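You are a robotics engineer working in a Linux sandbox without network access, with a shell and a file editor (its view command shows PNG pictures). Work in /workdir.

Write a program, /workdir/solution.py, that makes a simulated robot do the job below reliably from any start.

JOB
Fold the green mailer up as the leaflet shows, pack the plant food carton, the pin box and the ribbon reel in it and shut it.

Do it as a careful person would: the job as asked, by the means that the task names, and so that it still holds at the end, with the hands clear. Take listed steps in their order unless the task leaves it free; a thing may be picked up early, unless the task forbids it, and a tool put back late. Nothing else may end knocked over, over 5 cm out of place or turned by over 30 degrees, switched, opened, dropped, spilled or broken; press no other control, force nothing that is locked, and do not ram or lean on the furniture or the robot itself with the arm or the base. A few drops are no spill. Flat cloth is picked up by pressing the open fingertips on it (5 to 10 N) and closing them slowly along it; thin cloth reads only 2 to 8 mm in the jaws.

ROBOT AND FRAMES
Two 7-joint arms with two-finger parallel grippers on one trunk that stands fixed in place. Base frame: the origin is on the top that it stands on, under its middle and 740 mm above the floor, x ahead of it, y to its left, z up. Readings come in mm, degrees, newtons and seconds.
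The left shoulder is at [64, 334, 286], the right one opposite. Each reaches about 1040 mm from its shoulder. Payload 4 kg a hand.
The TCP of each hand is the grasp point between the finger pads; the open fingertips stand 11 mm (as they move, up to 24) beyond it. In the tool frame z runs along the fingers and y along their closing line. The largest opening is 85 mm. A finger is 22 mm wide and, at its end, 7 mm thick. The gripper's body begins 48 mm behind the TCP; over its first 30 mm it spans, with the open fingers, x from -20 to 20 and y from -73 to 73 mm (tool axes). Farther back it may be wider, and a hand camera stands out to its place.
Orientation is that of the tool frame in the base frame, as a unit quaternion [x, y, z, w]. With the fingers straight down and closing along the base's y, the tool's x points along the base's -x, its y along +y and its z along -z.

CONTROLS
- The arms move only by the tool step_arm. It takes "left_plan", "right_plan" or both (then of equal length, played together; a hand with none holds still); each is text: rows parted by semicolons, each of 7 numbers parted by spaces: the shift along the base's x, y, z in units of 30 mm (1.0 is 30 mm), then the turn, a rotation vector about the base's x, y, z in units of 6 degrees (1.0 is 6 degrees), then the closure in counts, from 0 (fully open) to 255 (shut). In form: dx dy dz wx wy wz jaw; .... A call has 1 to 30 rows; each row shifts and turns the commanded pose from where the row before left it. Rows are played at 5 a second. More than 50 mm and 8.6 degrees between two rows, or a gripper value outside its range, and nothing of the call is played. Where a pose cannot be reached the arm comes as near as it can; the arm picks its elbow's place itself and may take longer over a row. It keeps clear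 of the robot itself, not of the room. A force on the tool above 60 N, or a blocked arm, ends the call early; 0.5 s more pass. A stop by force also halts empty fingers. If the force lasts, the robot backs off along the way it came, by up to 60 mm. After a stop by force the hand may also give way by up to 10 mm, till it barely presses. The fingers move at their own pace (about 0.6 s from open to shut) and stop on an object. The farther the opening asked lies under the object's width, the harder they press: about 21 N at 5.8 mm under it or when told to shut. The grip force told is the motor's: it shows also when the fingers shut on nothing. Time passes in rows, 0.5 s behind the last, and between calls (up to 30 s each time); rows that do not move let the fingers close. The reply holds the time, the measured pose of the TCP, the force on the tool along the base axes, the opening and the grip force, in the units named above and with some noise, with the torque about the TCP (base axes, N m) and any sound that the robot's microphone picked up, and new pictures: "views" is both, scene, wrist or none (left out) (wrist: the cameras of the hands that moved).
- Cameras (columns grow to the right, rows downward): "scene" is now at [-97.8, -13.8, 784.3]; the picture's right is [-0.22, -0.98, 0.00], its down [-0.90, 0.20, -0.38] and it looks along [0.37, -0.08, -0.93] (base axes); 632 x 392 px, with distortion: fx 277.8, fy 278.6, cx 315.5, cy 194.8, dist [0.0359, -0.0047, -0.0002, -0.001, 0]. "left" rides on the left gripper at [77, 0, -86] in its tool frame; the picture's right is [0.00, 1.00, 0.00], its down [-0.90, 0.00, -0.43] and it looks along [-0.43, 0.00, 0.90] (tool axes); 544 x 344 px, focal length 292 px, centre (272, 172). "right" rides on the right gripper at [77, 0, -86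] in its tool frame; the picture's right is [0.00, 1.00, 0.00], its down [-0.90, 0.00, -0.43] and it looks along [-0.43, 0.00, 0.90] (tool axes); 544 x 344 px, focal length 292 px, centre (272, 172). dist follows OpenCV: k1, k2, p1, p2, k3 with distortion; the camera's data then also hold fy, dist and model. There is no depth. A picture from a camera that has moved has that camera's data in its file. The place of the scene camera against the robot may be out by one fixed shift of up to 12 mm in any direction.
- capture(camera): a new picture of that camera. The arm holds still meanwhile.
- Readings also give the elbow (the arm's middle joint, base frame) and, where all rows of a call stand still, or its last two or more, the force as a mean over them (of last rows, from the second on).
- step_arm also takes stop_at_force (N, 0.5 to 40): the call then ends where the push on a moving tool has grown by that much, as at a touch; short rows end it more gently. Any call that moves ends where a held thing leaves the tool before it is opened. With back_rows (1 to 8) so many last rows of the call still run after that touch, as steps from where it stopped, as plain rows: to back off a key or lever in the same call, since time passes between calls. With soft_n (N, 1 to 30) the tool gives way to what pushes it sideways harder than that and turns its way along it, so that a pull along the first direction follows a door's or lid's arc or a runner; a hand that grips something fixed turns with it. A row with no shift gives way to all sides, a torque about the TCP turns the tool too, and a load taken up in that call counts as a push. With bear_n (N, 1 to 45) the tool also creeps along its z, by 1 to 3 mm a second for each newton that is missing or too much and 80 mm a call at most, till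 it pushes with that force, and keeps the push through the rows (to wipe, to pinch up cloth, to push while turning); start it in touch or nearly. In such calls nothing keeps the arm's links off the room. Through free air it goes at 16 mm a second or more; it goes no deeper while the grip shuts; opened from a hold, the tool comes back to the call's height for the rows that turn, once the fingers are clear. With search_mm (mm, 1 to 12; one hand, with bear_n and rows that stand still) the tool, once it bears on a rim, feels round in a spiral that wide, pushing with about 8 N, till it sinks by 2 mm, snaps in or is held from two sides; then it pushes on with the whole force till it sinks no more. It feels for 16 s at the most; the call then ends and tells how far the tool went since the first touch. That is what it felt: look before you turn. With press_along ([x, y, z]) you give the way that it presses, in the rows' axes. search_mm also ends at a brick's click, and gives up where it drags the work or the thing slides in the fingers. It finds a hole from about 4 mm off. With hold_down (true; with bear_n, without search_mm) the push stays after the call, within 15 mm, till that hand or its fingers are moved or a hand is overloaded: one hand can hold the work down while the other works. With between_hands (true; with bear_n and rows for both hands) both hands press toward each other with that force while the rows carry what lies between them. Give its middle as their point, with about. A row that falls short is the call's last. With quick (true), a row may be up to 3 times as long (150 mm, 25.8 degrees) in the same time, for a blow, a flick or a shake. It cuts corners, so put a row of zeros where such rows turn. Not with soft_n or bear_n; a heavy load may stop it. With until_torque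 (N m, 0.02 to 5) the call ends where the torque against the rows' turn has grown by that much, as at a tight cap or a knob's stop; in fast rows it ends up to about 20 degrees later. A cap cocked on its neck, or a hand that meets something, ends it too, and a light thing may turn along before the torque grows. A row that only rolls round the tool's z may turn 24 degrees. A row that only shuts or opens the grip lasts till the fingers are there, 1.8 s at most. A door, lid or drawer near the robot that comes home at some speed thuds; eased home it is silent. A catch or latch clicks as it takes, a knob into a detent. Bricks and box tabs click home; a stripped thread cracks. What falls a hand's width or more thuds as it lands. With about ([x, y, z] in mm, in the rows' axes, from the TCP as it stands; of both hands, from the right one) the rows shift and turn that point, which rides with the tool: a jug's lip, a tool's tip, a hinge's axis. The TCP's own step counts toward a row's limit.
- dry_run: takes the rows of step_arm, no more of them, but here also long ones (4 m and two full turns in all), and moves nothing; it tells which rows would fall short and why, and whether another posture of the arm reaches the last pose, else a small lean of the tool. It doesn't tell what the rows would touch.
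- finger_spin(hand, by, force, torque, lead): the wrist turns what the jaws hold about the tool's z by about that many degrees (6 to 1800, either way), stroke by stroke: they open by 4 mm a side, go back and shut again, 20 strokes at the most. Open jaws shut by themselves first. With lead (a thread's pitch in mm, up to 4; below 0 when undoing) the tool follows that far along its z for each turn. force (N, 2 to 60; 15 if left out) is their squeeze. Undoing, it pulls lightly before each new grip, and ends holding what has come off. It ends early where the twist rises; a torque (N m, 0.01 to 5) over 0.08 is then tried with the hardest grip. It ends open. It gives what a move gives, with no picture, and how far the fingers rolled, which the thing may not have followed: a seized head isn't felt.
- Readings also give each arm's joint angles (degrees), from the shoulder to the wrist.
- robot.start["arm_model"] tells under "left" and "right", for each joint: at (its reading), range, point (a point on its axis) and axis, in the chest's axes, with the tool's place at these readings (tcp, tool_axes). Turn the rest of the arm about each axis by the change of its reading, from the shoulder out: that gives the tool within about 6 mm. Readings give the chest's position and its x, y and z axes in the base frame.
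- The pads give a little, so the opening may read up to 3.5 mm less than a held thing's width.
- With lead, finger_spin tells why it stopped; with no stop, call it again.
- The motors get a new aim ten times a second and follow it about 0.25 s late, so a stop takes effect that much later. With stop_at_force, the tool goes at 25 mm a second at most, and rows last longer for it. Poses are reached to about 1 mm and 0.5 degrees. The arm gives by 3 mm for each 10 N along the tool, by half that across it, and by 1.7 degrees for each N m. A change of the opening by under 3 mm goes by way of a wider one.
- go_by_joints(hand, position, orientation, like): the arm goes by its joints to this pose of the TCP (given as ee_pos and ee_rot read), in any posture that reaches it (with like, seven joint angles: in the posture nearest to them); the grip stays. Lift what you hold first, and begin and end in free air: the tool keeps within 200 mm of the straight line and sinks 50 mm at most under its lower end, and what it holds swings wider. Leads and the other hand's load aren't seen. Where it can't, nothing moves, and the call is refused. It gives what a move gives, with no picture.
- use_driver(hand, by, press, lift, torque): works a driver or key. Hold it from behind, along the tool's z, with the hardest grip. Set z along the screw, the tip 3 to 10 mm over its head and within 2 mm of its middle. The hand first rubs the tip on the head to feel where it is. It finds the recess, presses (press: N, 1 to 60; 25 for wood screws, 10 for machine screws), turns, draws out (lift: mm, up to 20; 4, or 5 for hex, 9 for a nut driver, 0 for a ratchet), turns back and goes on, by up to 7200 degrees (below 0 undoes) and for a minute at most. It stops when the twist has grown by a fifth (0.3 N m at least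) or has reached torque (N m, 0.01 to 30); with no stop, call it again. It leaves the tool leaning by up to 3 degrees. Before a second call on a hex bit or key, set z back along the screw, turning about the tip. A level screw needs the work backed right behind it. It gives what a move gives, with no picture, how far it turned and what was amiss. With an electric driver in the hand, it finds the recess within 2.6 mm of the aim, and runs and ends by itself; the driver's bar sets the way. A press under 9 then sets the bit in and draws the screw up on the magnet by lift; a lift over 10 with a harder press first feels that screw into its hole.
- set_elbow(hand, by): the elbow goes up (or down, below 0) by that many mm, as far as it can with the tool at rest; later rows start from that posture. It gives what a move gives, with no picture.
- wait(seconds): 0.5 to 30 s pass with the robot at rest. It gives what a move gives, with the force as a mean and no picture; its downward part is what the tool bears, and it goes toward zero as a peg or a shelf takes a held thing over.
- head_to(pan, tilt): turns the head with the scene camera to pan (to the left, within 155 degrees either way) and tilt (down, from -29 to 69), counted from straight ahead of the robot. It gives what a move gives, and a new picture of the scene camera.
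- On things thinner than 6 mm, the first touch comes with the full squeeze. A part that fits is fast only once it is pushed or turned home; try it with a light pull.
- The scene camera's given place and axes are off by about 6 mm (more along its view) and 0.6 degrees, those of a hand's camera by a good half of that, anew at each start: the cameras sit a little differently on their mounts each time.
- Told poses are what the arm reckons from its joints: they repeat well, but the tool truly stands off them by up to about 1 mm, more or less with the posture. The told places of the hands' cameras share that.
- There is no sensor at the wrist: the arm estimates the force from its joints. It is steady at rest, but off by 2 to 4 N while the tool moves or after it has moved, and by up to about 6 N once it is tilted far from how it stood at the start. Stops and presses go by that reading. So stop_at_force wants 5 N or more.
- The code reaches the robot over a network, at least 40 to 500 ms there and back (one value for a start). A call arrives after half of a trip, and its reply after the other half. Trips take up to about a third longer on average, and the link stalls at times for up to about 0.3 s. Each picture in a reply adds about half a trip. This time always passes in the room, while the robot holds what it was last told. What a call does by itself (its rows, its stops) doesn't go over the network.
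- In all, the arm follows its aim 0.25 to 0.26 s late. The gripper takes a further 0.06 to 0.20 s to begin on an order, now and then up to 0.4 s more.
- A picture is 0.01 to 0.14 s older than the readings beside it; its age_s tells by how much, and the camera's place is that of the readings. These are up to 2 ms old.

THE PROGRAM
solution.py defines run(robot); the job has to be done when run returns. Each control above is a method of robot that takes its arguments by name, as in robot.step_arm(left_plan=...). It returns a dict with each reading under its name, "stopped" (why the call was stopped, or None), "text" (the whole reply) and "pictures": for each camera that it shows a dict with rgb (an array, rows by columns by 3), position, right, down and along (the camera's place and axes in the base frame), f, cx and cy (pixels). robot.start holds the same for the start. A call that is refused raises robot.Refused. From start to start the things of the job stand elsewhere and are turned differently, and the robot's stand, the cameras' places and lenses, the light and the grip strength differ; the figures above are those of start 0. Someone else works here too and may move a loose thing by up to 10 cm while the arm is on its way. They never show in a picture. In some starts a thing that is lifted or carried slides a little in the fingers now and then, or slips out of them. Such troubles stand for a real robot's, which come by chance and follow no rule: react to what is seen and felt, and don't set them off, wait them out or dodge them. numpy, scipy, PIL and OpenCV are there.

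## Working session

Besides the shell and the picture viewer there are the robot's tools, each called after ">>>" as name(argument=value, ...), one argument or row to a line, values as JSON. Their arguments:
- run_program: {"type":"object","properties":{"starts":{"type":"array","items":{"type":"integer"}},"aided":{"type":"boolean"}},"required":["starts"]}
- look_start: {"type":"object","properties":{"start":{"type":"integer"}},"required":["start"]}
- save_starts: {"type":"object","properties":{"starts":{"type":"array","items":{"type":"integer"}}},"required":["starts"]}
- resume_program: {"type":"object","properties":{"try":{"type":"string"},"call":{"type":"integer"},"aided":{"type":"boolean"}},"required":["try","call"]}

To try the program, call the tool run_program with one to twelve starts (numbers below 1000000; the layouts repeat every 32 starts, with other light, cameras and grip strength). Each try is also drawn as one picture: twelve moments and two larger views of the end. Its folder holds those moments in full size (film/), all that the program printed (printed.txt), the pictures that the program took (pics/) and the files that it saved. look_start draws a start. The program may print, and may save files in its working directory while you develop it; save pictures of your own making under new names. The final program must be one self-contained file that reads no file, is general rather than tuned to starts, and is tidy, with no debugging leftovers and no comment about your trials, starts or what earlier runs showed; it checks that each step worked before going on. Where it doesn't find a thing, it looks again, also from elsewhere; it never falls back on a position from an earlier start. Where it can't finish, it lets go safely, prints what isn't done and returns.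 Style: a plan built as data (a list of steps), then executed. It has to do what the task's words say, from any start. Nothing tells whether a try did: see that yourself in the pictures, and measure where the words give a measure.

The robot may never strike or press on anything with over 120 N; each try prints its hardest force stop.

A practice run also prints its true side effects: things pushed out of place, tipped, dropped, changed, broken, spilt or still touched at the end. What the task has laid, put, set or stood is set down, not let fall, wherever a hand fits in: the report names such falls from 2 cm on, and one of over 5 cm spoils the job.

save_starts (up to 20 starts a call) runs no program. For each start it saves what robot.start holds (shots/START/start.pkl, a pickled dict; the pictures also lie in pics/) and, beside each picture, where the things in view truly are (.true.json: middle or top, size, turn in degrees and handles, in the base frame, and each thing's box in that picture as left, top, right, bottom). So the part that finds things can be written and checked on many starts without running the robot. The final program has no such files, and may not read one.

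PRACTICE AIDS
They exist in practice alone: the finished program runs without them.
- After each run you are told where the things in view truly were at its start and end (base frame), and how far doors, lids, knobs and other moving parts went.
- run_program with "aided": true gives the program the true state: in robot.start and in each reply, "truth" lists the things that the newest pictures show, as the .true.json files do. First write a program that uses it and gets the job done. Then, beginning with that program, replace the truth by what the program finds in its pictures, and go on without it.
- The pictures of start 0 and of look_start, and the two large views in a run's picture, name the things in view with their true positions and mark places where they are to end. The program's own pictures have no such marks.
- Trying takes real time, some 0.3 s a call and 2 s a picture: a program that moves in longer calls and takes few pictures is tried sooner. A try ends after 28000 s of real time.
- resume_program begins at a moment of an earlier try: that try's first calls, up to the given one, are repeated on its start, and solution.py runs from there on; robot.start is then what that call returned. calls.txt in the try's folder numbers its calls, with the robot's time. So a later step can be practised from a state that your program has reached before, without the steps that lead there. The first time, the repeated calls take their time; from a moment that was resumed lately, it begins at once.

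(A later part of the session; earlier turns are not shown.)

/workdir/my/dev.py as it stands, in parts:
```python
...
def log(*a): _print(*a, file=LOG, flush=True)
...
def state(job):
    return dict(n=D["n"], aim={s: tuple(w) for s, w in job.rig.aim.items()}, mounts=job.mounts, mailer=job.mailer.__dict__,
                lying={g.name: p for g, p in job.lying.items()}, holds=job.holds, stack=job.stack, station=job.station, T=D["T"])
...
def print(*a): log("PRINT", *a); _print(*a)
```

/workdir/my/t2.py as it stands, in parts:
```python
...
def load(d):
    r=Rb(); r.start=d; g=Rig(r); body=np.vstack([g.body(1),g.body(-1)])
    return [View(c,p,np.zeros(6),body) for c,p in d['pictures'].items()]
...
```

```bash
cd /workdir && python3 - <<'E'
import pickle,glob,re,numpy as np
for d in sorted(glob.glob('runs/049_*')+glob.glob('runs/050_*')):
    A=dict(pickle.load(open(d+'/state.pkl','rb'))['arm']); L=[l for l in open(d+'/log.txt') if 'raise_back_wall/take_hold' in l]
    for l in L[1::2]:
        n=int(l.split()[0]); print(d[5:],n,round(A[n]['clock']-A[n-1]['clock'],1),[(A[k]['right_grip_width'],A[k]['right_gripper_force'],round(A[k]['right_wrist_force'][2])) for k in range(n,n+4) if 'clock' in A[k]],[ (k,v) for k,v in A[n].items() if k not in A[1]][1:])
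E
```

```text
049_start0 168 3.5 [(2.8, 15.4, 5), (2.8, 15.9, 5), (2.8, 16.4, 16), (2.8, 16.8, 29)] []
049_start1 167 7.8 [(2.8, 12.3, 5), (2.8, 12.3, 5), (2.8, 12.2, 16), (3.2, 11.7, 30)] []
049_start17 187 12.9 [(3.2, 6.5, 3), (3.2, 6.2, 3), (3.2, 5.7, 15), (3.2, 6.5, 29)] []
049_start19 155 2.9 [(3.1, 33.8, 3), (2.8, 33.7, 3), (2.8, 33.5, 15), (2.8, 33.5, 29)] []
049_start21 185 3.1 [(2.9, 24.5, 2), (2.9, 24.5, 4), (2.9, 24.4, 17), (2.9, 24.3, 31)] [('stops so far', '1, the hardest at 60 N')]
049_start26 177 3.0 [(3.1, 25.3, 3), (2.9, 25.6, 2), (2.9, 25.5, 16), (2.9, 25.7, 31)] []
049_start29 196 3.5 [(2.9, 18.2, 4), (2.9, 17.7, 4), (2.9, 18.0, 18), (2.9, 18.2, 29)] []
049_start29 225 3.2 [(2.9, 19.7, 4), (2.9, 20.4, 4), (2.9, 20.3, 18), (2.9, 19.7, 29)] []
049_start3 176 2.8 [(2.7, 21.9, 6), (2.7, 21.8, 6), (2.7, 22.1, 20), (2.7, 21.4, 28)] []
049_start4 187 3.2 [(2.8, 25.6, 2), (2.8, 25.7, 2), (2.8, 25.2, 14), (2.8, 25.4, 28)] []
049_start6 215 12.3 [(3.6, 3.0, 3), (0.0, 15.3, 3), (0.0, 15.4, 16), (0.0, 15.2, 29)] []
049_start6 244 12.6 [(4.0, 1.8, 4), (2.3, 18.9, 2), (2.3, 18.9, 18), (2.3, 19.3, 31)] []
049_start6 273 3.2 [(3.1, 19.9, 4), (2.7, 19.7, 3), (2.7, 20.2, 17), (2.7, 19.5, 32)] []
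049_start7 194 3.4 [(2.8, 29.6, 5), (2.8, 29.1, 5), (2.8, 29.4, 19), (2.8, 29.5, 31)] []
049_start9 163 2.6 [(2.8, 28.8, 4), (2.8, 28.7, 5), (2.8, 28.5, 18), (2.8, 28.8, 29)] []
050_start0 177 3.6 [(2.8, 16.1, 6), (2.8, 15.9, 6), (2.8, 15.7, 17), (2.8, 16.0, 31)] []
050_start12 175 12.5 [(3.1, 3.3, 2), (3.1, 3.1, 4), (3.1, 3.4, 16), (3.1, 4.0, 28)] []
050_start12 205 7.9 [(3.1, 4.3, 4), (3.1, 4.8, 5), (2.9, 4.3, 16), (3.1, 4.6, 31)] []
050_start14 219 7.7 [(3.2, 26.7, 3), (2.9, 26.2, 4), (2.9, 26.4, 17), (2.9, 26.6, 31)] []
050_start15 216 2.7 [(2.8, 22.8, 5), (2.8, 22.9, 7), (2.8, 23.0, 17), (2.8, 23.0, 31)] []
050_start19 161 3.1 [(3.1, 33.1, 0), (2.8, 33.8, 1), (2.8, 33.8, 14), (2.8, 33.3, 28)] []
050_start2 186 3.1 [(3.3, 22.7, 3), (2.7, 22.7, 6), (2.7, 22.9, 15), (3.3, 22.5, 30)] []
050_start21 192 7.9 [(2.9, 24.7, 4), (2.9, 25.0, 5), (2.9, 24.4, 18), (2.9, 25.1, 30)] []
050_start26 202 3.0 [(3.1, 25.3, 4), (2.9, 26.0, 5), (2.9, 25.7, 19), (2.9, 26.3, 30)] []
050_start5 179 4.0 [(2.8, 15.6, 6), (2.8, 14.9, 6), (2.8, 15.0, 17), (2.8, 14.8, 30)] []
050_start6 215 12.5 [(4.0, 2.5, 4), (0.0, 14.3, 6), (0.0, 15.5, 18), (0.0, 15.4, 29)] []
050_start6 245 3.6 [(2.7, 19.9, 4), (2.7, 19.8, 4), (2.7, 20.3, 18), (2.7, 20.2, 30)] []
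050_start9 189 3.4 [(2.8, 28.4, 3), (2.8, 28.4, 3), (2.8, 28.4, 17), (2.8, 28.0, 31)] []
```

```bash
cd /workdir && ls my my/src && wc -l my/src/*.py && cat my/src/g_job.py | head -420
```

```text
my:
a.png
ang.py
b.png
build.py
chk.sh
col.py
d1.py
dev.py
e1.py
e2.py
e3.py
ed.py
fake.py
geom.py
ik.py
last.sh
lay.py
lg.sh
lib0.py
load.py
mk.sh
ops0.py
ortho.py
replay.py
sheet.py
sim.py
src
t1.py
t10.py
t11.py
t2.py
t3.py
t4.py
t5.py
t6.py
t7.py
t8.py
t9.py
tab.py
x1.py
x2.py

my/src:
a_base.py
b_arm.py
c_model.py
d_vision.py
e_moves.py
f_room.py
g_job.py
  140 my/src/a_base.py
  238 my/src/b_arm.py
  160 my/src/c_model.py
  241 my/src/d_vision.py
  272 my/src/e_moves.py
  224 my/src/f_room.py
  715 my/src/g_job.py
 1990 total
# ---------------------------------------------------------------- holds and work places

Hold = namedtuple("Hold", "ways force least_grip")

HOLDS = {(name, s): hold for s in HAND for name, hold in {
    "floor corner": Hold(holding_down(66 * s, 32, 3 if s > 0 else 8, 60), 36, 0),
    "floor": Hold(holding_down(23 * s, 0, 12, 50), 36, 0),
    "back ear": Hold(taking_back_ear(s), 0, 1),
    "raised ear": Hold(taking_raised_ear(s), 30, 1),
    "wall": Hold(taking_side_wall(s, -5), 0, 5),
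    "wall's end": Hold(taking_side_wall(s, -25), 0, 5),
    "wall's top": Hold(leaning_on_side_wall(s), 22, 0)}.items()}

SIDE_WALL = {s: [part(s, name) for name in ("outer wall", "wall top", "inner wall")] for s in HAND}
SIDE_SHAPES = [(0, 0, 10), (0, 0, 30), (25, 0, 40), (50, 0, 40), (50, 42, 41), (52, 40, 65), (90, 88, 92)]
LOCKED_SIDE = {"front ear": 90, "back ear": 90, "outer wall": 89.7, "wall top": 83, "inner wall": 96}
EARS_IN = {"front wall": 86, **{name: 90 for name in PANELS if "ear" in name}}
ONE_SIDE_IN = {**EARS_IN, "back wall": 84, **dict.fromkeys(SIDE_WALL[1], 90)}
OPEN_BOX = {**ONE_SIDE_IN, **dict.fromkeys(SIDE_WALL[-1], 90)}


def creasing(s):
    wall, ear, front = inner_wall_flap(s), back_ear_flap(s), front_wall_flap(s)
    strokes = [feeling_edge(wall), feeling_edge(ear), HOLDS["floor corner", s].ways]
    if s < 0:
        strokes += [feeling_edge(front), *bending_over(front, front_wall_flap(s, 72, 15), 153, 1)]
    return joined(strokes, sweeping_front_ear(s), bending_over(ear, back_ear_flap(s, 68, 8), 162, 1))


# A work place: where it is best, the shapes that the mailer takes there, and what the hands
# do there. The lid can only rise in the gap between the mast and an arm's pedestal.
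Station = namedtuple("Station", "nominal shapes work")

STATIONS = {
    "middle": Station(vec(210, 0, 90), [{}], {s: creasing(s) for s in HAND}),
    "gap": Station(vec(308, -139, 90), [{**EARS_IN, "back wall": angle} for angle in (0, 8, 25, 45)],
                   {1: joined(raising_back_wall(1), raising_side(1), rolling_side_in(1)),
                    -1: HOLDS["floor", -1].ways + HOLDS["raised ear", -1].ways}),
    "packing": Station(vec(240, 32, 90), [ONE_SIDE_IN],
                       {1: joined(sweeping_wing(1), bending_tuck(1), shutting_lid(1)),
                        -1: joined(raising_side(-1), rolling_side_in(-1), sweeping_wing(-1))})}

LEANS = (0, 10, -12, 20, -25, 30, 38)
Grasp = namedtuple("Grasp", "cost side lean bearing put")


# ---------------------------------------------------------------- basic skills

class Worker:
    """Knows where things are, and can look, travel, hold, pick and put."""

    def __init__(self, robot):
        self.rig = Rig(robot)
        self.mounts = {camera: np.zeros(6) for camera in ("scene", *HAND.values())}
        self.room = None
        self.mailer = Mailer()
        self.lying = {}     # good: its place on the bench
        self.holds = {}     # side: the name of its hold and the mailer's place as it took it
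        self.loads = {}     # side: waypoints that put the good in that hand back
        self.refused = []   # (good, side, lean) of the grasps that the arm could not make

    # ---- looking

    def as_views(self, pictures):
        arms = np.vstack([self.rig.body(side) for side in HAND])
        return [View(camera, pictures[camera], mount, arms) for camera, mount in self.mounts.items() if camera in pictures]

    def views(self, *cameras):
        return self.as_views({camera: self.rig.call("capture", camera=camera)["pictures"][camera]
                              for camera in cameras or self.mounts})

    def outlooks(self):
        """Views of the whole bench, from one place of the head and the hands after another."""
        for n, pan in enumerate((0, 35, -35)):
            self.go_aside(*HAND, skip=n)
            scene = self.as_views(self.rig.call("head_to", pan=pan, tilt=69)["pictures"])
            if pan:
                self.rig.call("head_to", pan=0, tilt=69)
            yield scene + self.views(*HAND.values())

    def locate_mailer(self, views):
        """Fit the mailer to the views; if it is not where it was, search for it round about."""
        here, elsewhere = deepcopy(self.mailer), deepcopy(self.mailer)
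        fits = [(fit_mailer(here, views), here)]
        if fits[0][0] < 0.72:
            place, elsewhere.place = elsewhere.place, np.zeros(3)
            yaws = place[2] + np.arange(-40, 41, 4)
            elsewhere.place = search_colour(views, GREEN, elsewhere.surface(), place, 150, yaws)
            fits.append((fit_mailer(elsewhere, views, (22, 14, 10, 7, 5, 4, 3, 3)), elsewhere))
        share, best = max(fits, key=lambda fit: fit[0])
        if share < 0.5:
            raise Trouble("the mailer does not look as it should")
        self.mailer = best

    def look(self, creases=(), options=()):
        """Look at the mailer from close by; the named creases may stand at any of the optional angles."""
        self.travel({side: watching(side).at(self.mailer.place) for side in HAND if side not in self.holds})
        views = self.views()
        if creases:
            choose_angles(self.mailer, views, creases, options)
        self.locate_mailer(views)
        return views

    def measure(self, crease, least=-16):
        self.look([crease], range(least, 125, 7))
        return self.mailer[crease]

    def find(self, goods):
        """Find where these goods lie on the bench."""
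        missing = list(goods)
        for views in self.outlooks():
            places = {good: find_good(good, views, vec(200, 0), 800) for good in missing}
            self.lying.update({good: place for good, place in places.items() if place is not None})
            missing = [good for good in missing if places[good] is None]
            if not missing:
                return
        raise Trouble(f"the {missing[0].name} is nowhere to be seen")

    # ---- moving

    def space(self, side, box=None, but=None, other_arm=None):
        things = [to_base(place, good.top()) for good, place in self.lying.items() if good != but]
        card = (box or self.mailer).surface()
        return Space(self.room, side, things + [card[card[:, 2] > 8]], other_arm)

    def travel(self, goals, pace=1.4):
        """Take the hands through free air to goals = {side: waypoint}: together if there is room
        for that, else in turn, if need be with one of them standing aside first."""
        goals = {side: goal for side, goal in goals.items() if goal.distance(self.rig.aim[side]) > 6}
        orders = list(itertools.permutations(goals.items()))
        if len(goals) == 2:
            paths = {side: self.space(side).flight(self.rig.aim[side], goal, self.rig.roll(side))[1]
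                     for side, goal in goals.items()}
            if not self.rig.crowding(paths, pace):
                return self.fly(paths, pace)
            orders += [((second[0], self.aside(second[0])), first, second) for first, second in orders]
        for path in min(map(self.flights, orders), key=lambda plan: plan[0])[1]:
            self.fly(path, pace)

    def fly(self, paths, pace):
        self.rig.move(paths, pace)
        for side in paths:
            self.rig.trim(side)
            self.rig.take_posture(side, Space(self.room, side).posture(self.rig.aim[side]))

    def flights(self, legs):
        """The cost and the paths of some legs = (side, goal) that are flown one after the other."""
        at = {side: (self.rig.aim[side], self.rig.roll(side), self.rig.body(side)) for side in HAND}
        total, paths = 0.0, []
        for side, goal in legs:
            cost, path = self.space(side, other_arm=at[-side][2]).flight(at[side][0], goal, at[side][1])
            at[side] = goal, 0.0, Arm(side, [goal]).balls()[0]
            total += cost + len(path)
            paths.append({side: path})
        return total, paths

    def aside(self, side, skip=0):
        ways = standing_aside(side)[skip:]
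        return ways[Space(self.room, side).cost(ways).argmin()]

    def go_aside(self, *sides, skip=0):
        self.travel({side: self.aside(side, skip) for side in sides})

    def arm_aside(self, side):
        return Arm(side, [self.aside(side)]).balls()[0]

    def follow(self, side, strokes):
        for stroke in strokes:
            self.rig.move({side: [way.at(self.mailer.place) for way in stroke]})

    def play(self, side, strokes):
        self.travel({side: strokes[0][0].at(self.mailer.place)})
        self.follow(side, strokes)

    # ---- holding the mailer

    def take_hold(self, name, side):
        hold = HOLDS[name, side]
        above, near, *rest = (way.at(self.mailer.place) for way in hold.ways)
        self.travel({side: above})
        if not self.rig.move({side: [near]}, touch=20):
            raise Trouble(f"the fingers landed on the card above the {name}")
        self.rig.move({side: rest})
        self.holds[side] = name, self.mailer.place
        if self.rig.reading(side, "grip_width") < hold.least_grip:
            self.let_go(side)
            raise Trouble(f"the fingers missed the {name}")

    def let_go(self, side):
        name, place = self.holds.pop(side)
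        self.rig.move({side: [way.but(rows=2).at(place) for way in HOLDS[name, side].ways[-2::-1]]})

    def keep_hold(self, wanted):
        """Hold the mailer as wanted = (name, side) says, or not at all."""
        for side, (name, place) in list(self.holds.items()):
            tip = HOLDS[name, side].ways[-1].tip
            if (name, side) != wanted or norm(to_base(place, tip) - to_base(self.mailer.place, tip)) > 12:
                self.let_go(side)
                self.look()
        if wanted:
            if not self.holds:
                self.take_hold(*wanted)
            if HOLDS[wanted].force:
                self.rig.press(wanted[1], HOLDS[wanted].force)

    # ---- picking and putting

    def best_grasp(self, good, place, put, box=None):
        """The easiest way to take a good; put(side, lean) gives the cost and the waypoints of putting it down."""
        options, spaces = [], {side: self.space(side, box, good, self.arm_aside(-side)) for side in HAND}
        for side, lean in itertools.product(HAND, LEANS):
            cost, ways = put(side, lean)
            cost += sum(20 / (1 + abs(lean - other) / 8) for *which, other in self.refused if which == [good, side])
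            for heading in place[2] + np.arange(0, 360, 30 if good.is_round else 180):
                reach = reaching_for(gripping(good, lean).at(vec(*place[:2], heading)))
                effort = abs(lean) / 50 + norm(reach[-1].tip - SHOULDER[side]) / 500
                options.append(Grasp(cost + spaces[side].cost(reach).max() + effort, side, lean, heading, ways))
        carried = []
        for grasp in sorted(options, key=lambda grasp: grasp.cost)[:5]:
            lifted = gripping(good, grasp.lean).at(vec(*place[:2], grasp.bearing)).shifted(z=25)
            amiss = spaces[grasp.side].flight(lifted, grasp.put[0])[0]
            carried.append(grasp._replace(cost=grasp.cost + amiss / 4))
            if amiss < 2:
                break
        return min(carried, key=lambda grasp: grasp.cost)

    def pick(self, good, choose):
        """Take a good from the bench; choose(good) gives the grasp for where it lies. Gives that grasp."""
        glares = False
        for _ in range(6):
            place, grasp = self.lying[good], choose(good)
            grip = self.close_in(good, grasp, glares)
            if grip:
                self.close_on(good, grasp.side, grip)
                return grasp
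            if good not in self.lying:
                self.find([good])
                glares = not good.has_moved(place, self.lying[good], 9)
        raise Trouble(f"the hand could not get at the {good.name}")

    def close_in(self, good, grasp, glares):
        """Bring the open hand down to a good, looking at it from above and again from close by.
        Gives the grip, or None if the good has gone elsewhere or the arm cannot make this grasp."""
        side, place, hold = grasp.side, self.lying[good], gripping(good, grasp.lean)
        grip = hold.at(vec(*place[:2], grasp.bearing))
        self.go_aside(-side)
        if not self.can_carry(side, grip, grasp.put):
            self.refused.append((good, side, grasp.lean))
            return None
        self.travel({side: reaching_for(grip)[0]})
        if not self.is_still_there(good, side, 20, glares):
            return None
        grip = hold.at(vec(*self.lying[good][:2], grasp.bearing + good.turn_between(place, self.lying[good])))
        above, *lower, _ = reaching_for(grip)
        self.rig.move({side: lower})
        if not self.is_still_there(good, side, 7, glares):
            self.rig.move({side: [above]})
            return None
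        return grip

    def is_still_there(self, good, side, leeway, glares=False):
        """Look at a good with one hand's camera and note where it lies. If it does not show, its place
        is forgotten, unless it glares: then it was seen there from afar though not from close by."""
        place = self.lying[good]
        seen = find_good(good, self.views(HAND[side]), place, 140)
        if seen is None:
            if not glares:
                del self.lying[good]
            return glares
        self.lying[good] = seen
        return not good.has_moved(place, seen, leeway)

    def can_carry(self, side, grip, put):
        """Whether the robot itself finds the whole way to a grip and on to setting down within reach."""
        space, reach = self.space(side, other_arm=self.rig.body(-side)), reaching_for(grip)
        there = space.flight(self.rig.aim[side], reach[0], self.rig.roll(side))[1]
        onward = space.flight(grip.shifted(z=25), put[0])[1]
        return self.rig.can_reach(side, [there, reach, onward, put])

    def close_on(self, good, side, grip):
        down = reaching_for(grip)[-1]
        if not self.rig.move({side: [down]}, touch=9) and self.rig.aim[side].tip[2] > down.tip[2] + 4:
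            raise Trouble(f"a finger landed on the {good.name}")
        around = grip.but(width=good.width + 3, squeeze=False, rows=2)
        self.rig.move({side: [around, grip.but(rows=2), grip.shifted(z=25, rows=2)]})
        self.loads[side] = [grip.shifted(z=z) for z in (60, 25, 12, -1)]
        del self.lying[good]
        self.check_load(good, side)

    def check_load(self, good, side):
        if abs(self.rig.reading(side, "grip_width") - good.width) > 8:
            raise Trouble(f"the {good.name} is not in the fingers")

    def put(self, side, ways):
        """Set the load down along these waypoints, and go back along them."""
        if not self.rig.move({side: ways[2:]}, touch=22) and self.rig.aim[side].tip[2] > ways[-1].tip[2] + 12:
            raise Trouble("something is in the way of setting down")
        self.release(side, ways)

    def release(self, side, ways):
        width = min(float(self.rig.reading(side, "grip_width")) + 8, 85)
        self.rig.aim[side] = opened(self.rig.aim[side], width)
        del self.loads[side]
        self.rig.move({side: [self.rig.aim[side].but(rows=4)] + [opened(way, width) for way in ways[-2::-1]]}, 0.7)

    def transfer(self, good, choose):
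        grasp = self.pick(good, choose)
        self.travel({grasp.side: grasp.put[0]}, 0.9)
        self.rig.move({grasp.side: grasp.put[1:2]}, 0.7)
        self.check_load(good, grasp.side)
        self.put(grasp.side, grasp.put)
        return grasp

    def recover(self):
        """After a mishap: draw back the hands that hold nothing, and put back what is carried."""
        for side in HAND:
            width = float(self.rig.reading(side, "grip_width"))
            if width < 10:
                self.loads.pop(side, None)
            if side not in self.loads and side not in self.holds:
                self.rig.aim[side] = aim = opened(self.rig.aim[side], min(width + 10, 85))
                with suppress(Trouble):
                    self.rig.move({side: [aim.backed(3, rows=3), aim.backed(3 + shortfall(aim.tip[2], 140))]}, 0.5)
        for side in list(self.loads):
            self.put_back(side)

    def put_back(self, side):
        """Set a load down where it came from, or failing that, straight below the hand."""
        aim, ways = self.rig.aim[side], self.loads[side]
        try:
            self.rig.move({side: [aim.shifted(z=shortfall(aim.tip[2], 110))]}, 0.7)
            self.travel({side: ways[0]}, 0.9)
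        except Trouble:
            aim = self.rig.aim[side]
            ways = [aim, aim.shifted(z=-aim.tip[2])]
        self.rig.move({side: ways[1:]}, touch=12)
        self.release(side, ways)


# ---------------------------------------------------------------- the steps

class Job(Worker):
    """Each step does its work, looks at the outcome and gives whether it is good."""

    TRIES = 4

    def __init__(self, robot):
        super().__init__(robot)
        self.stations = {}      # name: place
        self.station = None     # the name of the one at which the mailer should be
        self.route = None
        self.busy = None        # a plan of how far each spot lies from where the work is done
        self.stack = 3.0        # the height of what is packed
        self.attempt = 0

    def accomplish(self, step):
        self.rig.clicks, troubled = 0, False
        for self.attempt in range(self.TRIES):
            try:
                if troubled:
                    self.recover()
                    if self.station:
                        self.look()
                    troubled = False
                if self.station:
                    self.bring_back()
                self.keep_hold(step.hold)
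                if step.action(self, *step.arguments):
                    self.mailer.doubt = np.minimum(self.mailer.doubt, 1.5)
                    return True
            except Trouble as trouble:
                print(f"{step.title}: {trouble}")
                troubled = True
        return False

    def bring_back(self):
        """Return a mailer that has strayed from its work place, if it has something to take it by."""
        mailer = self.mailer
        if Route.length(mailer.place - self.stations[self.station]) < 35:
            return
        for name, is_there in (("wall", mailer[SIDE_WALL[1][-1]] > 80 and mailer["lid"] < 20),
                               ("back ear", mailer[part(1, "back ear")] > 75 and mailer["back wall"] < 15)):
            if is_there:
                self.keep_hold(None)
                self.carry(name, 1, self.station)

    def give_up(self):
        for action in (self.recover, self.recover, *(partial(self.let_go, side) for side in self.holds), self.stand_clear):
            with suppress(Trouble):
                action()

    # ---- getting ready

    def survey(self):
        first = self.as_views(self.rig.call("head_to", pan=0, tilt=69)["pictures"])
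        self.room = Room(first, self.sight_blank(first))
        for views in self.outlooks():
            self.mailer = Mailer(self.sight_blank(views))
            if fit_mailer(self.mailer, views, (30, 22, 14, 10, 7, 5, 4, 3, 3), calibrate=True) > 0.7:
                self.room = Room(views + first, self.mailer.place)
                self.lay_out_work()
                return True
        return False

    @staticmethod
    def sight_blank(views):
        return search_colour(views, GREEN, BLANK.face_point, vec(200, 0), 600, range(0, 360, 5))

    def lay_out_work(self):
        for name, station in STATIONS.items():
            card = np.vstack([Mailer(folds=folds).surface() for folds in station.shapes])
            self.stations[name] = best_place(self.room, station.nominal, card, station.work)
        self.route = Route(self.room, self.stations["middle"])
        spots = [Mailer(place).surface() for place in self.route.onward_from(self.mailer.place)]
        last = self.stations["middle"]
        for station, place in zip(STATIONS.values(), self.stations.values()):
            spots += [Mailer(between, station.shapes[0]).surface() for between in np.linspace(last, place, 8)]
            spots += [way.at(place).tip for ways in station.work.values() for way in ways if way.tip[2] < 40]
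            last = place
        self.busy = cKDTree(np.vstack(spots)[:, :2]).query(GROUND[..., :2], distance_upper_bound=200)[0]
```

```bash
cd /workdir && cat my/src/g_job.py | sed -n '421,900p'
```

```text
    def clear_bench(self):
        """Put aside the goods that lie in the way, or that could not be reached once the box stands."""
        self.find(GOODS)
        box = Mailer(self.stations["packing"], OPEN_BOX)
        for good in sorted(GOODS, key=lambda good: -on_plan(self.busy, self.lying[good])):
            if self.room_round(good) < 30 or self.packing_grasp(good, self.lying[good], box).cost > 4:
                self.park(good)
        return min(map(self.room_round, GOODS)) > 20 - 7 * self.attempt

    def room_round(self, good):
        """How far a good lies from where the work is done."""
        return on_plan(self.busy, to_base(self.lying[good], good.rim()[0])).min()

    def park(self, good):
        grasp = self.transfer(good, self.parking_grasp)
        self.rig.move({grasp.side: reaching_for(grasp.put[-1])[:1]})
        self.lying[good] = place_under(grasp.put[-1], gripping(good, grasp.lean))
        if not self.is_still_there(good, grasp.side, 25):
            self.find([good])

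    def parking_grasp(self, good):
        """A grasp that takes a good to the nearest free spot from which it is easy to pack."""
        place, radius = self.lying[good], good.length / 2 + 6
        box = Mailer(self.stations["packing"], OPEN_BOX)
        crowded = (shortfall(self.busy, radius + 35) + shortfall(self.room.clear, radius + 50)
                   + 3 * shortfall(self.room.within, radius + 12)
                   + sum(shortfall(norm(GROUND[..., :2] - other_place[:2]), radius + other.length / 2 + 40)
                         for other, other_place in self.lying.items() if other != good))
        reach = np.min([norm((GROUND - shoulder)[..., :2]) for shoulder in SHOULDER.values()], axis=0)
        trouble = (crowded + 0.1 * (shortfall(reach, 275) + shortfall(520, reach)) + shortfall(GROUND[..., 0], 60)
                   + norm(GROUND[..., :2] - place[:2]) / 60)[::3, ::3]
        options = []
        for cell in np.argsort(trouble, axis=None)[:12]:
            spot = GROUND[::3, ::3].reshape(-1, 3)[cell]
            grasp = self.best_grasp(good, place, partial(self.way_to_park, good, spot))
            later = self.packing_grasp(good, place_under(grasp.put[-1], gripping(good, grasp.lean)), box)
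            options.append(grasp._replace(cost=grasp.cost + later.cost + trouble.flat[cell]))
            if max(grasp.cost, later.cost) < 4:
                break
        return min(options, key=lambda grasp: grasp.cost)

    def way_to_park(self, good, spot, side, lean):
        grips = [gripping(good, lean).at(vec(*spot[:2], heading)) for heading in range(0, 360, 20)]
        space = self.space(side, None, good, self.arm_aside(-side))
        costs = space.cost(joined(map(reaching_for, grips))).reshape(len(grips), -1).max(axis=1)
        costs -= [0.2 * grip.axes[:, 0] @ unit(spot - SHOULDER[side]) for grip in grips]
        return costs.min(), [grips[costs.argmin()].shifted(z=z) for z in (32, 16, 12, -1)]

    def slide_blank(self):
        """Drag the flat blank with two fingertips till it lies before the robot, lid toward it."""
        goal = self.stations["middle"]
        self.locate_mailer(self.views("scene"))
        for strokes in range(14):
            if Route.length(Route.centred(self.mailer.place) - Route.centred(goal)) < 10 + strokes / 2:
                return self.study_blank()
            spaces = {side: self.space(side) for side in HAND}
            options = []
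            for stop in self.route.stops(self.mailer.place)[::2]:
                amiss, paths = drag_stroke(spaces, self.mailer.place, stop)
                options.append((amiss + 3 * len(options), paths))
                if amiss < 4:
                    break
            self.drag(min(options, key=lambda option: option[0])[1])
            views = self.views("scene")
            self.mailer.place = search_colour(views, GREEN, BLANK.face_point, self.mailer.place, 260,
                                              self.mailer.place[2] + np.arange(-72, 73, 4))
            self.locate_mailer(views)
        return False

    def drag(self, paths):
        rows = 1 + int(max(norm(ways[1].tip - ways[0].tip) for ways in paths.values()) / 4.5)
        self.travel({side: ways[0].shifted(z=45) for side, ways in paths.items()})
        self.rig.move({side: [ways[0].shifted(z=12), ways[0].shifted(z=-4, rows=3)]
                       + [way.shifted(z=-4, rows=rows) for way in ways[1:]]
                       + [ways[-1].shifted(z=-4), ways[-1].shifted(z=60)] for side, ways in paths.items()})

    def study_blank(self):
        """See the blank with the hands turned two ways, which tells how the cameras sit on them."""
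        self.station = "middle"
        self.mailer.place[2] %= 360
        views = []
        for roll in (70, 0):
            self.travel({side: watching(side, roll).at(self.mailer.place) for side in HAND})
            views += self.views()
        return fit_mailer(self.mailer, views, calibrate=True) > 0.7

    # ---- folding

    def lift(self, side, flap, push, top=62):
        self.play(side, [feeling_edge(flap)])
        tip = self.rig.measured(side).seen_from(self.mailer.place).tip
        felt = (tip - flap.hinge) @ flap.out - extent(flap.axes, flap.out)
        radius = np.clip(felt, flap.length - 3, flap.length + 3) - push - self.attempt
        self.follow(side, [lifting_edge(flap, radius, top)])

    def bend(self, side, crease, flap, push, strokes):
        if self.mailer[crease] < 20:
            self.lift(side, flap, push)
            self.follow(side, strokes)
        else:
            self.play(side, [[strokes[0][0].shifted(z=40)]] + strokes)
        return self.measure(crease)

    def fold_front_wall(self, side):
        for s in HAND:
            self.mailer.expect(part(s, "front ear"), -6, 10)
        flap = front_wall_flap(side)
        return self.bend(side, "front wall", flap, 8, bending_over(flap, front_wall_flap(side, 72, 15), 153, 7)) > 76

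    def fold_front_ear(self, side):
        self.play(side, sweeping_front_ear(side))
        self.look(["front wall", part(side, "front ear")], itertools.product(range(58, 95, 9), range(-10, 115, 12)))
        return self.mailer[part(side, "front ear")] > 72

    def right_front_wall(self, side):
        self.play(side, righting_front_wall(side, 2.5 * self.attempt))
        return self.measure("front wall", 55) > 84 - self.attempt

    def crease_inner_wall(self, side):
        flap = inner_wall_flap(side)
        self.lift(side, flap, 4, 70)
        top = self.rig.aim[side].seen_from(self.mailer.place)
        self.follow(side, [[top.shifted(6 * side, 0, 10), top.shifted(10 * side, 0, 40)]])
        return self.measure(part(side, "inner wall")) > 19

    def fold_back_ear(self, side):
        flap = back_ear_flap(side)
        return self.bend(side, part(side, "back ear"), flap, 4, bending_over(flap, back_ear_flap(side, 68, 8), 162, 3)) > 78

    def carry(self, name, side, station):
        """Take the mailer by an ear or a wall and slide it to a work place."""
        self.station, goal = station, self.stations[station]
        self.go_aside(-side)
        self.take_hold(name, side)
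        grip = self.rig.aim[side].seen_from(self.mailer.place)
        try:
            self.rig.move({side: [grip.at(place) for place in np.linspace(self.mailer.place, goal, 5)[1:]]}, 0.6)
        finally:
            self.mailer.place = place_under(self.rig.aim[side], grip)
            self.holds[side] = name, self.mailer.place
            self.let_go(side)
        self.look()
        return Route.length(self.mailer.place - goal) < 9 + 2 * self.attempt

    def raise_back_wall(self, side):
        """One hand pushes the wall up and keeps it there till the other has taken its far ear."""
        self.play(side, raising_back_wall(side, max(self.measure("back wall", 0), 0) if self.attempt else 0))
        self.mailer.expect("lid", 0, 4)
        views = self.views()
        choose_angles(self.mailer, views, ["back wall"], (0, 15, 30, 45, 84))
        self.locate_mailer(views)
        if self.mailer["back wall"] < 60:
            raise Trouble("the back wall did not come up")
        del self.holds[-side]
        self.follow(-side, leaving_floor(-side))
        self.take_hold("raised ear", -side)
        pusher = self.rig.aim[side].seen_from(self.mailer.place)
        self.follow(side, [[pusher.shifted(0, -8, 30), pusher.shifted(100 * side, -30, 70)]])
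        self.rig.press(-side, HOLDS["raised ear", -side].force)
        return self.measure("back wall", 40) > 80

    def fold_side(self, side):
        """Roll the side wall in over the ears; its two tabs click into the floor."""
        outer, _, inner = creases = SIDE_WALL[side]
        if self.mailer[outer] < 12 and self.mailer[inner] < 19 and not self.crease_inner_wall(side):
            return False
        if self.mailer[outer] < 80:
            raising = raising_side if self.mailer[outer] < 40 else raising_sprung_side
            self.play(side, raising(side) + rolling_side_in(side))
            self.rig.pinch_lightly(side, 11.2, 10)      # squeezed harder, the layers cannot slide
            self.follow(side, pushing_side_home(side, self.rig.aim[side].width))
            self.look(creases, SIDE_SHAPES)
        if self.mailer[outer] < 80 or not self.seat_sides(side) or self.rig.clicks < 2:
            return False
        for name, angle in LOCKED_SIDE.items():
            self.mailer.expect(part(side, name), angle, 0.5)
        return True

    def seat_sides(self, *sides):
        """Press on the top of rolled side walls, which pushes their tabs right home."""
        for side in sides:
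            down, up = seating_side(side)
            self.play(side, [down])
            self.rig.press(side, 40)
            self.follow(side, [up])
            self.look(SIDE_WALL[side], SIDE_SHAPES)
        return all(self.mailer[SIDE_WALL[side][0]] >= 80 for side in sides)

    # ---- packing

    def packing_grasp(self, good, place=None, box=None):
        def way_in(side, lean):
            headings = [heading for heading, fits in ((-90, good.is_round and lean >= 0), (0, lean <= 20), (180, lean <= 20)) if fits]
            paths = [[way.at(box.place) for way in lowering_in(good, lean, heading, self.stack)] for heading in headings]
            costs = [spaces[side].cost(path).max() + 0.3 * (heading >= 0) for heading, path in zip(headings, paths)]
            x, y, _ = to_local(box.place, vec(*place[:2], 0))
            over_the_lid = side * x < 100 and y > 60
            return (min(costs) + 12 * over_the_lid, paths[np.argmin(costs)]) if paths else (np.inf, None)

        box, place = box or self.mailer, self.lying[good] if place is None else place
        spaces = {side: Space(self.room, side, (), self.arm_aside(-side)) for side in HAND}
        return self.best_grasp(good, place, way_in, box)

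    def pack(self, good):
        """Lay a good on the stack in the middle of the box."""
        if good not in self.lying:
            if self.is_packed(good):
                return True
            self.find([good])
        if self.packing_grasp(good).cost > 10:
            self.park(good)
        self.transfer(good, self.packing_grasp)
        return self.is_packed(good)

    def is_packed(self, good):
        views = self.look()
        inside = np.mgrid[-70:71:5, -42:43:4, 0:1].reshape(3, -1).T + UP * (self.stack + good.HEIGHT)
        share = np.any([view.label_at(to_base(self.mailer.place, inside)) == good.colour for view in views[1:]], axis=0).mean()
        if share * 140 * 84 < 0.3 * good.length * good.width:
            return False
        self.stack += good.HEIGHT
        return True

    # ---- shutting

    def lid_point(self, distance):
        """Where the lid stands (mailer's frame) at this distance from its hinge."""
        rotations, shifts = self.mailer.frames()
        lid = INDEX["lid"]
        return to_local(self.mailer.place, rotations[lid] @ (BLANK.hinges[lid] + vec(0, distance, 0)) + shifts[lid])

    def fold_wing(self, side):
        wing = part(side, "wing")
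        self.play(side, sweeping_wing(side, self.lid_point(52)[1], self.mailer[wing] < 30))
        return self.measure(wing) > 88 - 2 * self.attempt

    def fold_tuck(self, side):
        lean = self.mailer["back wall"] + self.mailer["lid"] - 90
        self.play(side, bending_tuck(side, self.lid_point(0)[1], lean))
        self.look(["lid", "tuck"], itertools.product(range(-12, 13, 6), range(0, 80, 10)))
        return self.mailer["tuck"] > 28

    def shut_lid(self, side):
        if self.mailer["lid"] < 70:
            self.play(side, shutting_lid(side))
        self.play(side, pressing_lid(side))
        shut = 180 - self.mailer["back wall"]
        self.look(["lid", "tuck"], [(shut - ajar, 86) for ajar in (0, *range(16, 100, 7))]
                  + [(shut, tuck_outside) for tuck_outside in range(30, 70, 12)])
        return self.mailer["lid"] > shut - 10 and self.mailer["tuck"] > 75

    def stand_clear(self):
        if self.room:
            self.go_aside(*(side for side in HAND if side not in self.loads))
        return True


Step = namedtuple("Step", "title hold action arguments", defaults=((),))

PLAN = [
    Step("look the bench over", None, Job.survey),
    Step("make room on the bench", None, Job.clear_bench),
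    Step("slide the blank to the middle", None, Job.slide_blank),
    Step("fold the front wall up", ("floor corner", 1), Job.fold_front_wall, [-1]),
    Step("fold the first front ear in", ("floor corner", 1), Job.fold_front_ear, [-1]),
    Step("crease the first inner wall", ("floor corner", 1), Job.crease_inner_wall, [-1]),
    Step("fold the first back ear in", ("floor corner", 1), Job.fold_back_ear, [-1]),
    Step("fold the second front ear in", ("floor corner", -1), Job.fold_front_ear, [1]),
    Step("set the front wall upright", ("floor corner", -1), Job.right_front_wall, [1]),
    Step("crease the second inner wall", ("floor corner", -1), Job.crease_inner_wall, [1]),
    Step("fold the second back ear in", ("floor corner", -1), Job.fold_back_ear, [1]),
    Step("slide the lid out from under the mast", None, Job.carry, ["back ear", 1, "gap"]),
    Step("fold the back wall up", ("floor", -1), Job.raise_back_wall, [1]),
    Step("roll the first side wall in", ("raised ear", -1), Job.fold_side, [1]),
    Step("slide the box to the middle", None, Job.carry, ["wall", 1, "packing"]),
    Step("roll the second side wall in", ("wall", 1), Job.fold_side, [-1]),
    *(Step(f"pack the {good.name}", None, Job.pack, [good]) for good in GOODS),
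    Step("fold the first wing in", ("wall's end", 1), Job.fold_wing, [-1]),
    Step("fold the second wing in", ("wall's end", -1), Job.fold_wing, [1]),
    Step("press the side walls home", None, Job.seat_sides, [1, -1]),
    Step("fold the tuck flap", ("wall's top", -1), Job.fold_tuck, [1]),
    Step("shut the lid", ("wall's top", -1), Job.shut_lid, [1]),
    Step("take the hands away", None, Job.stand_clear),
]


def run(robot):
    job = Job(robot)
    for n, step in enumerate(PLAN):
        if not job.accomplish(step):
            job.give_up()
            print("Not done:", "; ".join(step.title for step in PLAN[n:]))
            return
    print("The mailer is folded, packed and shut.")
```

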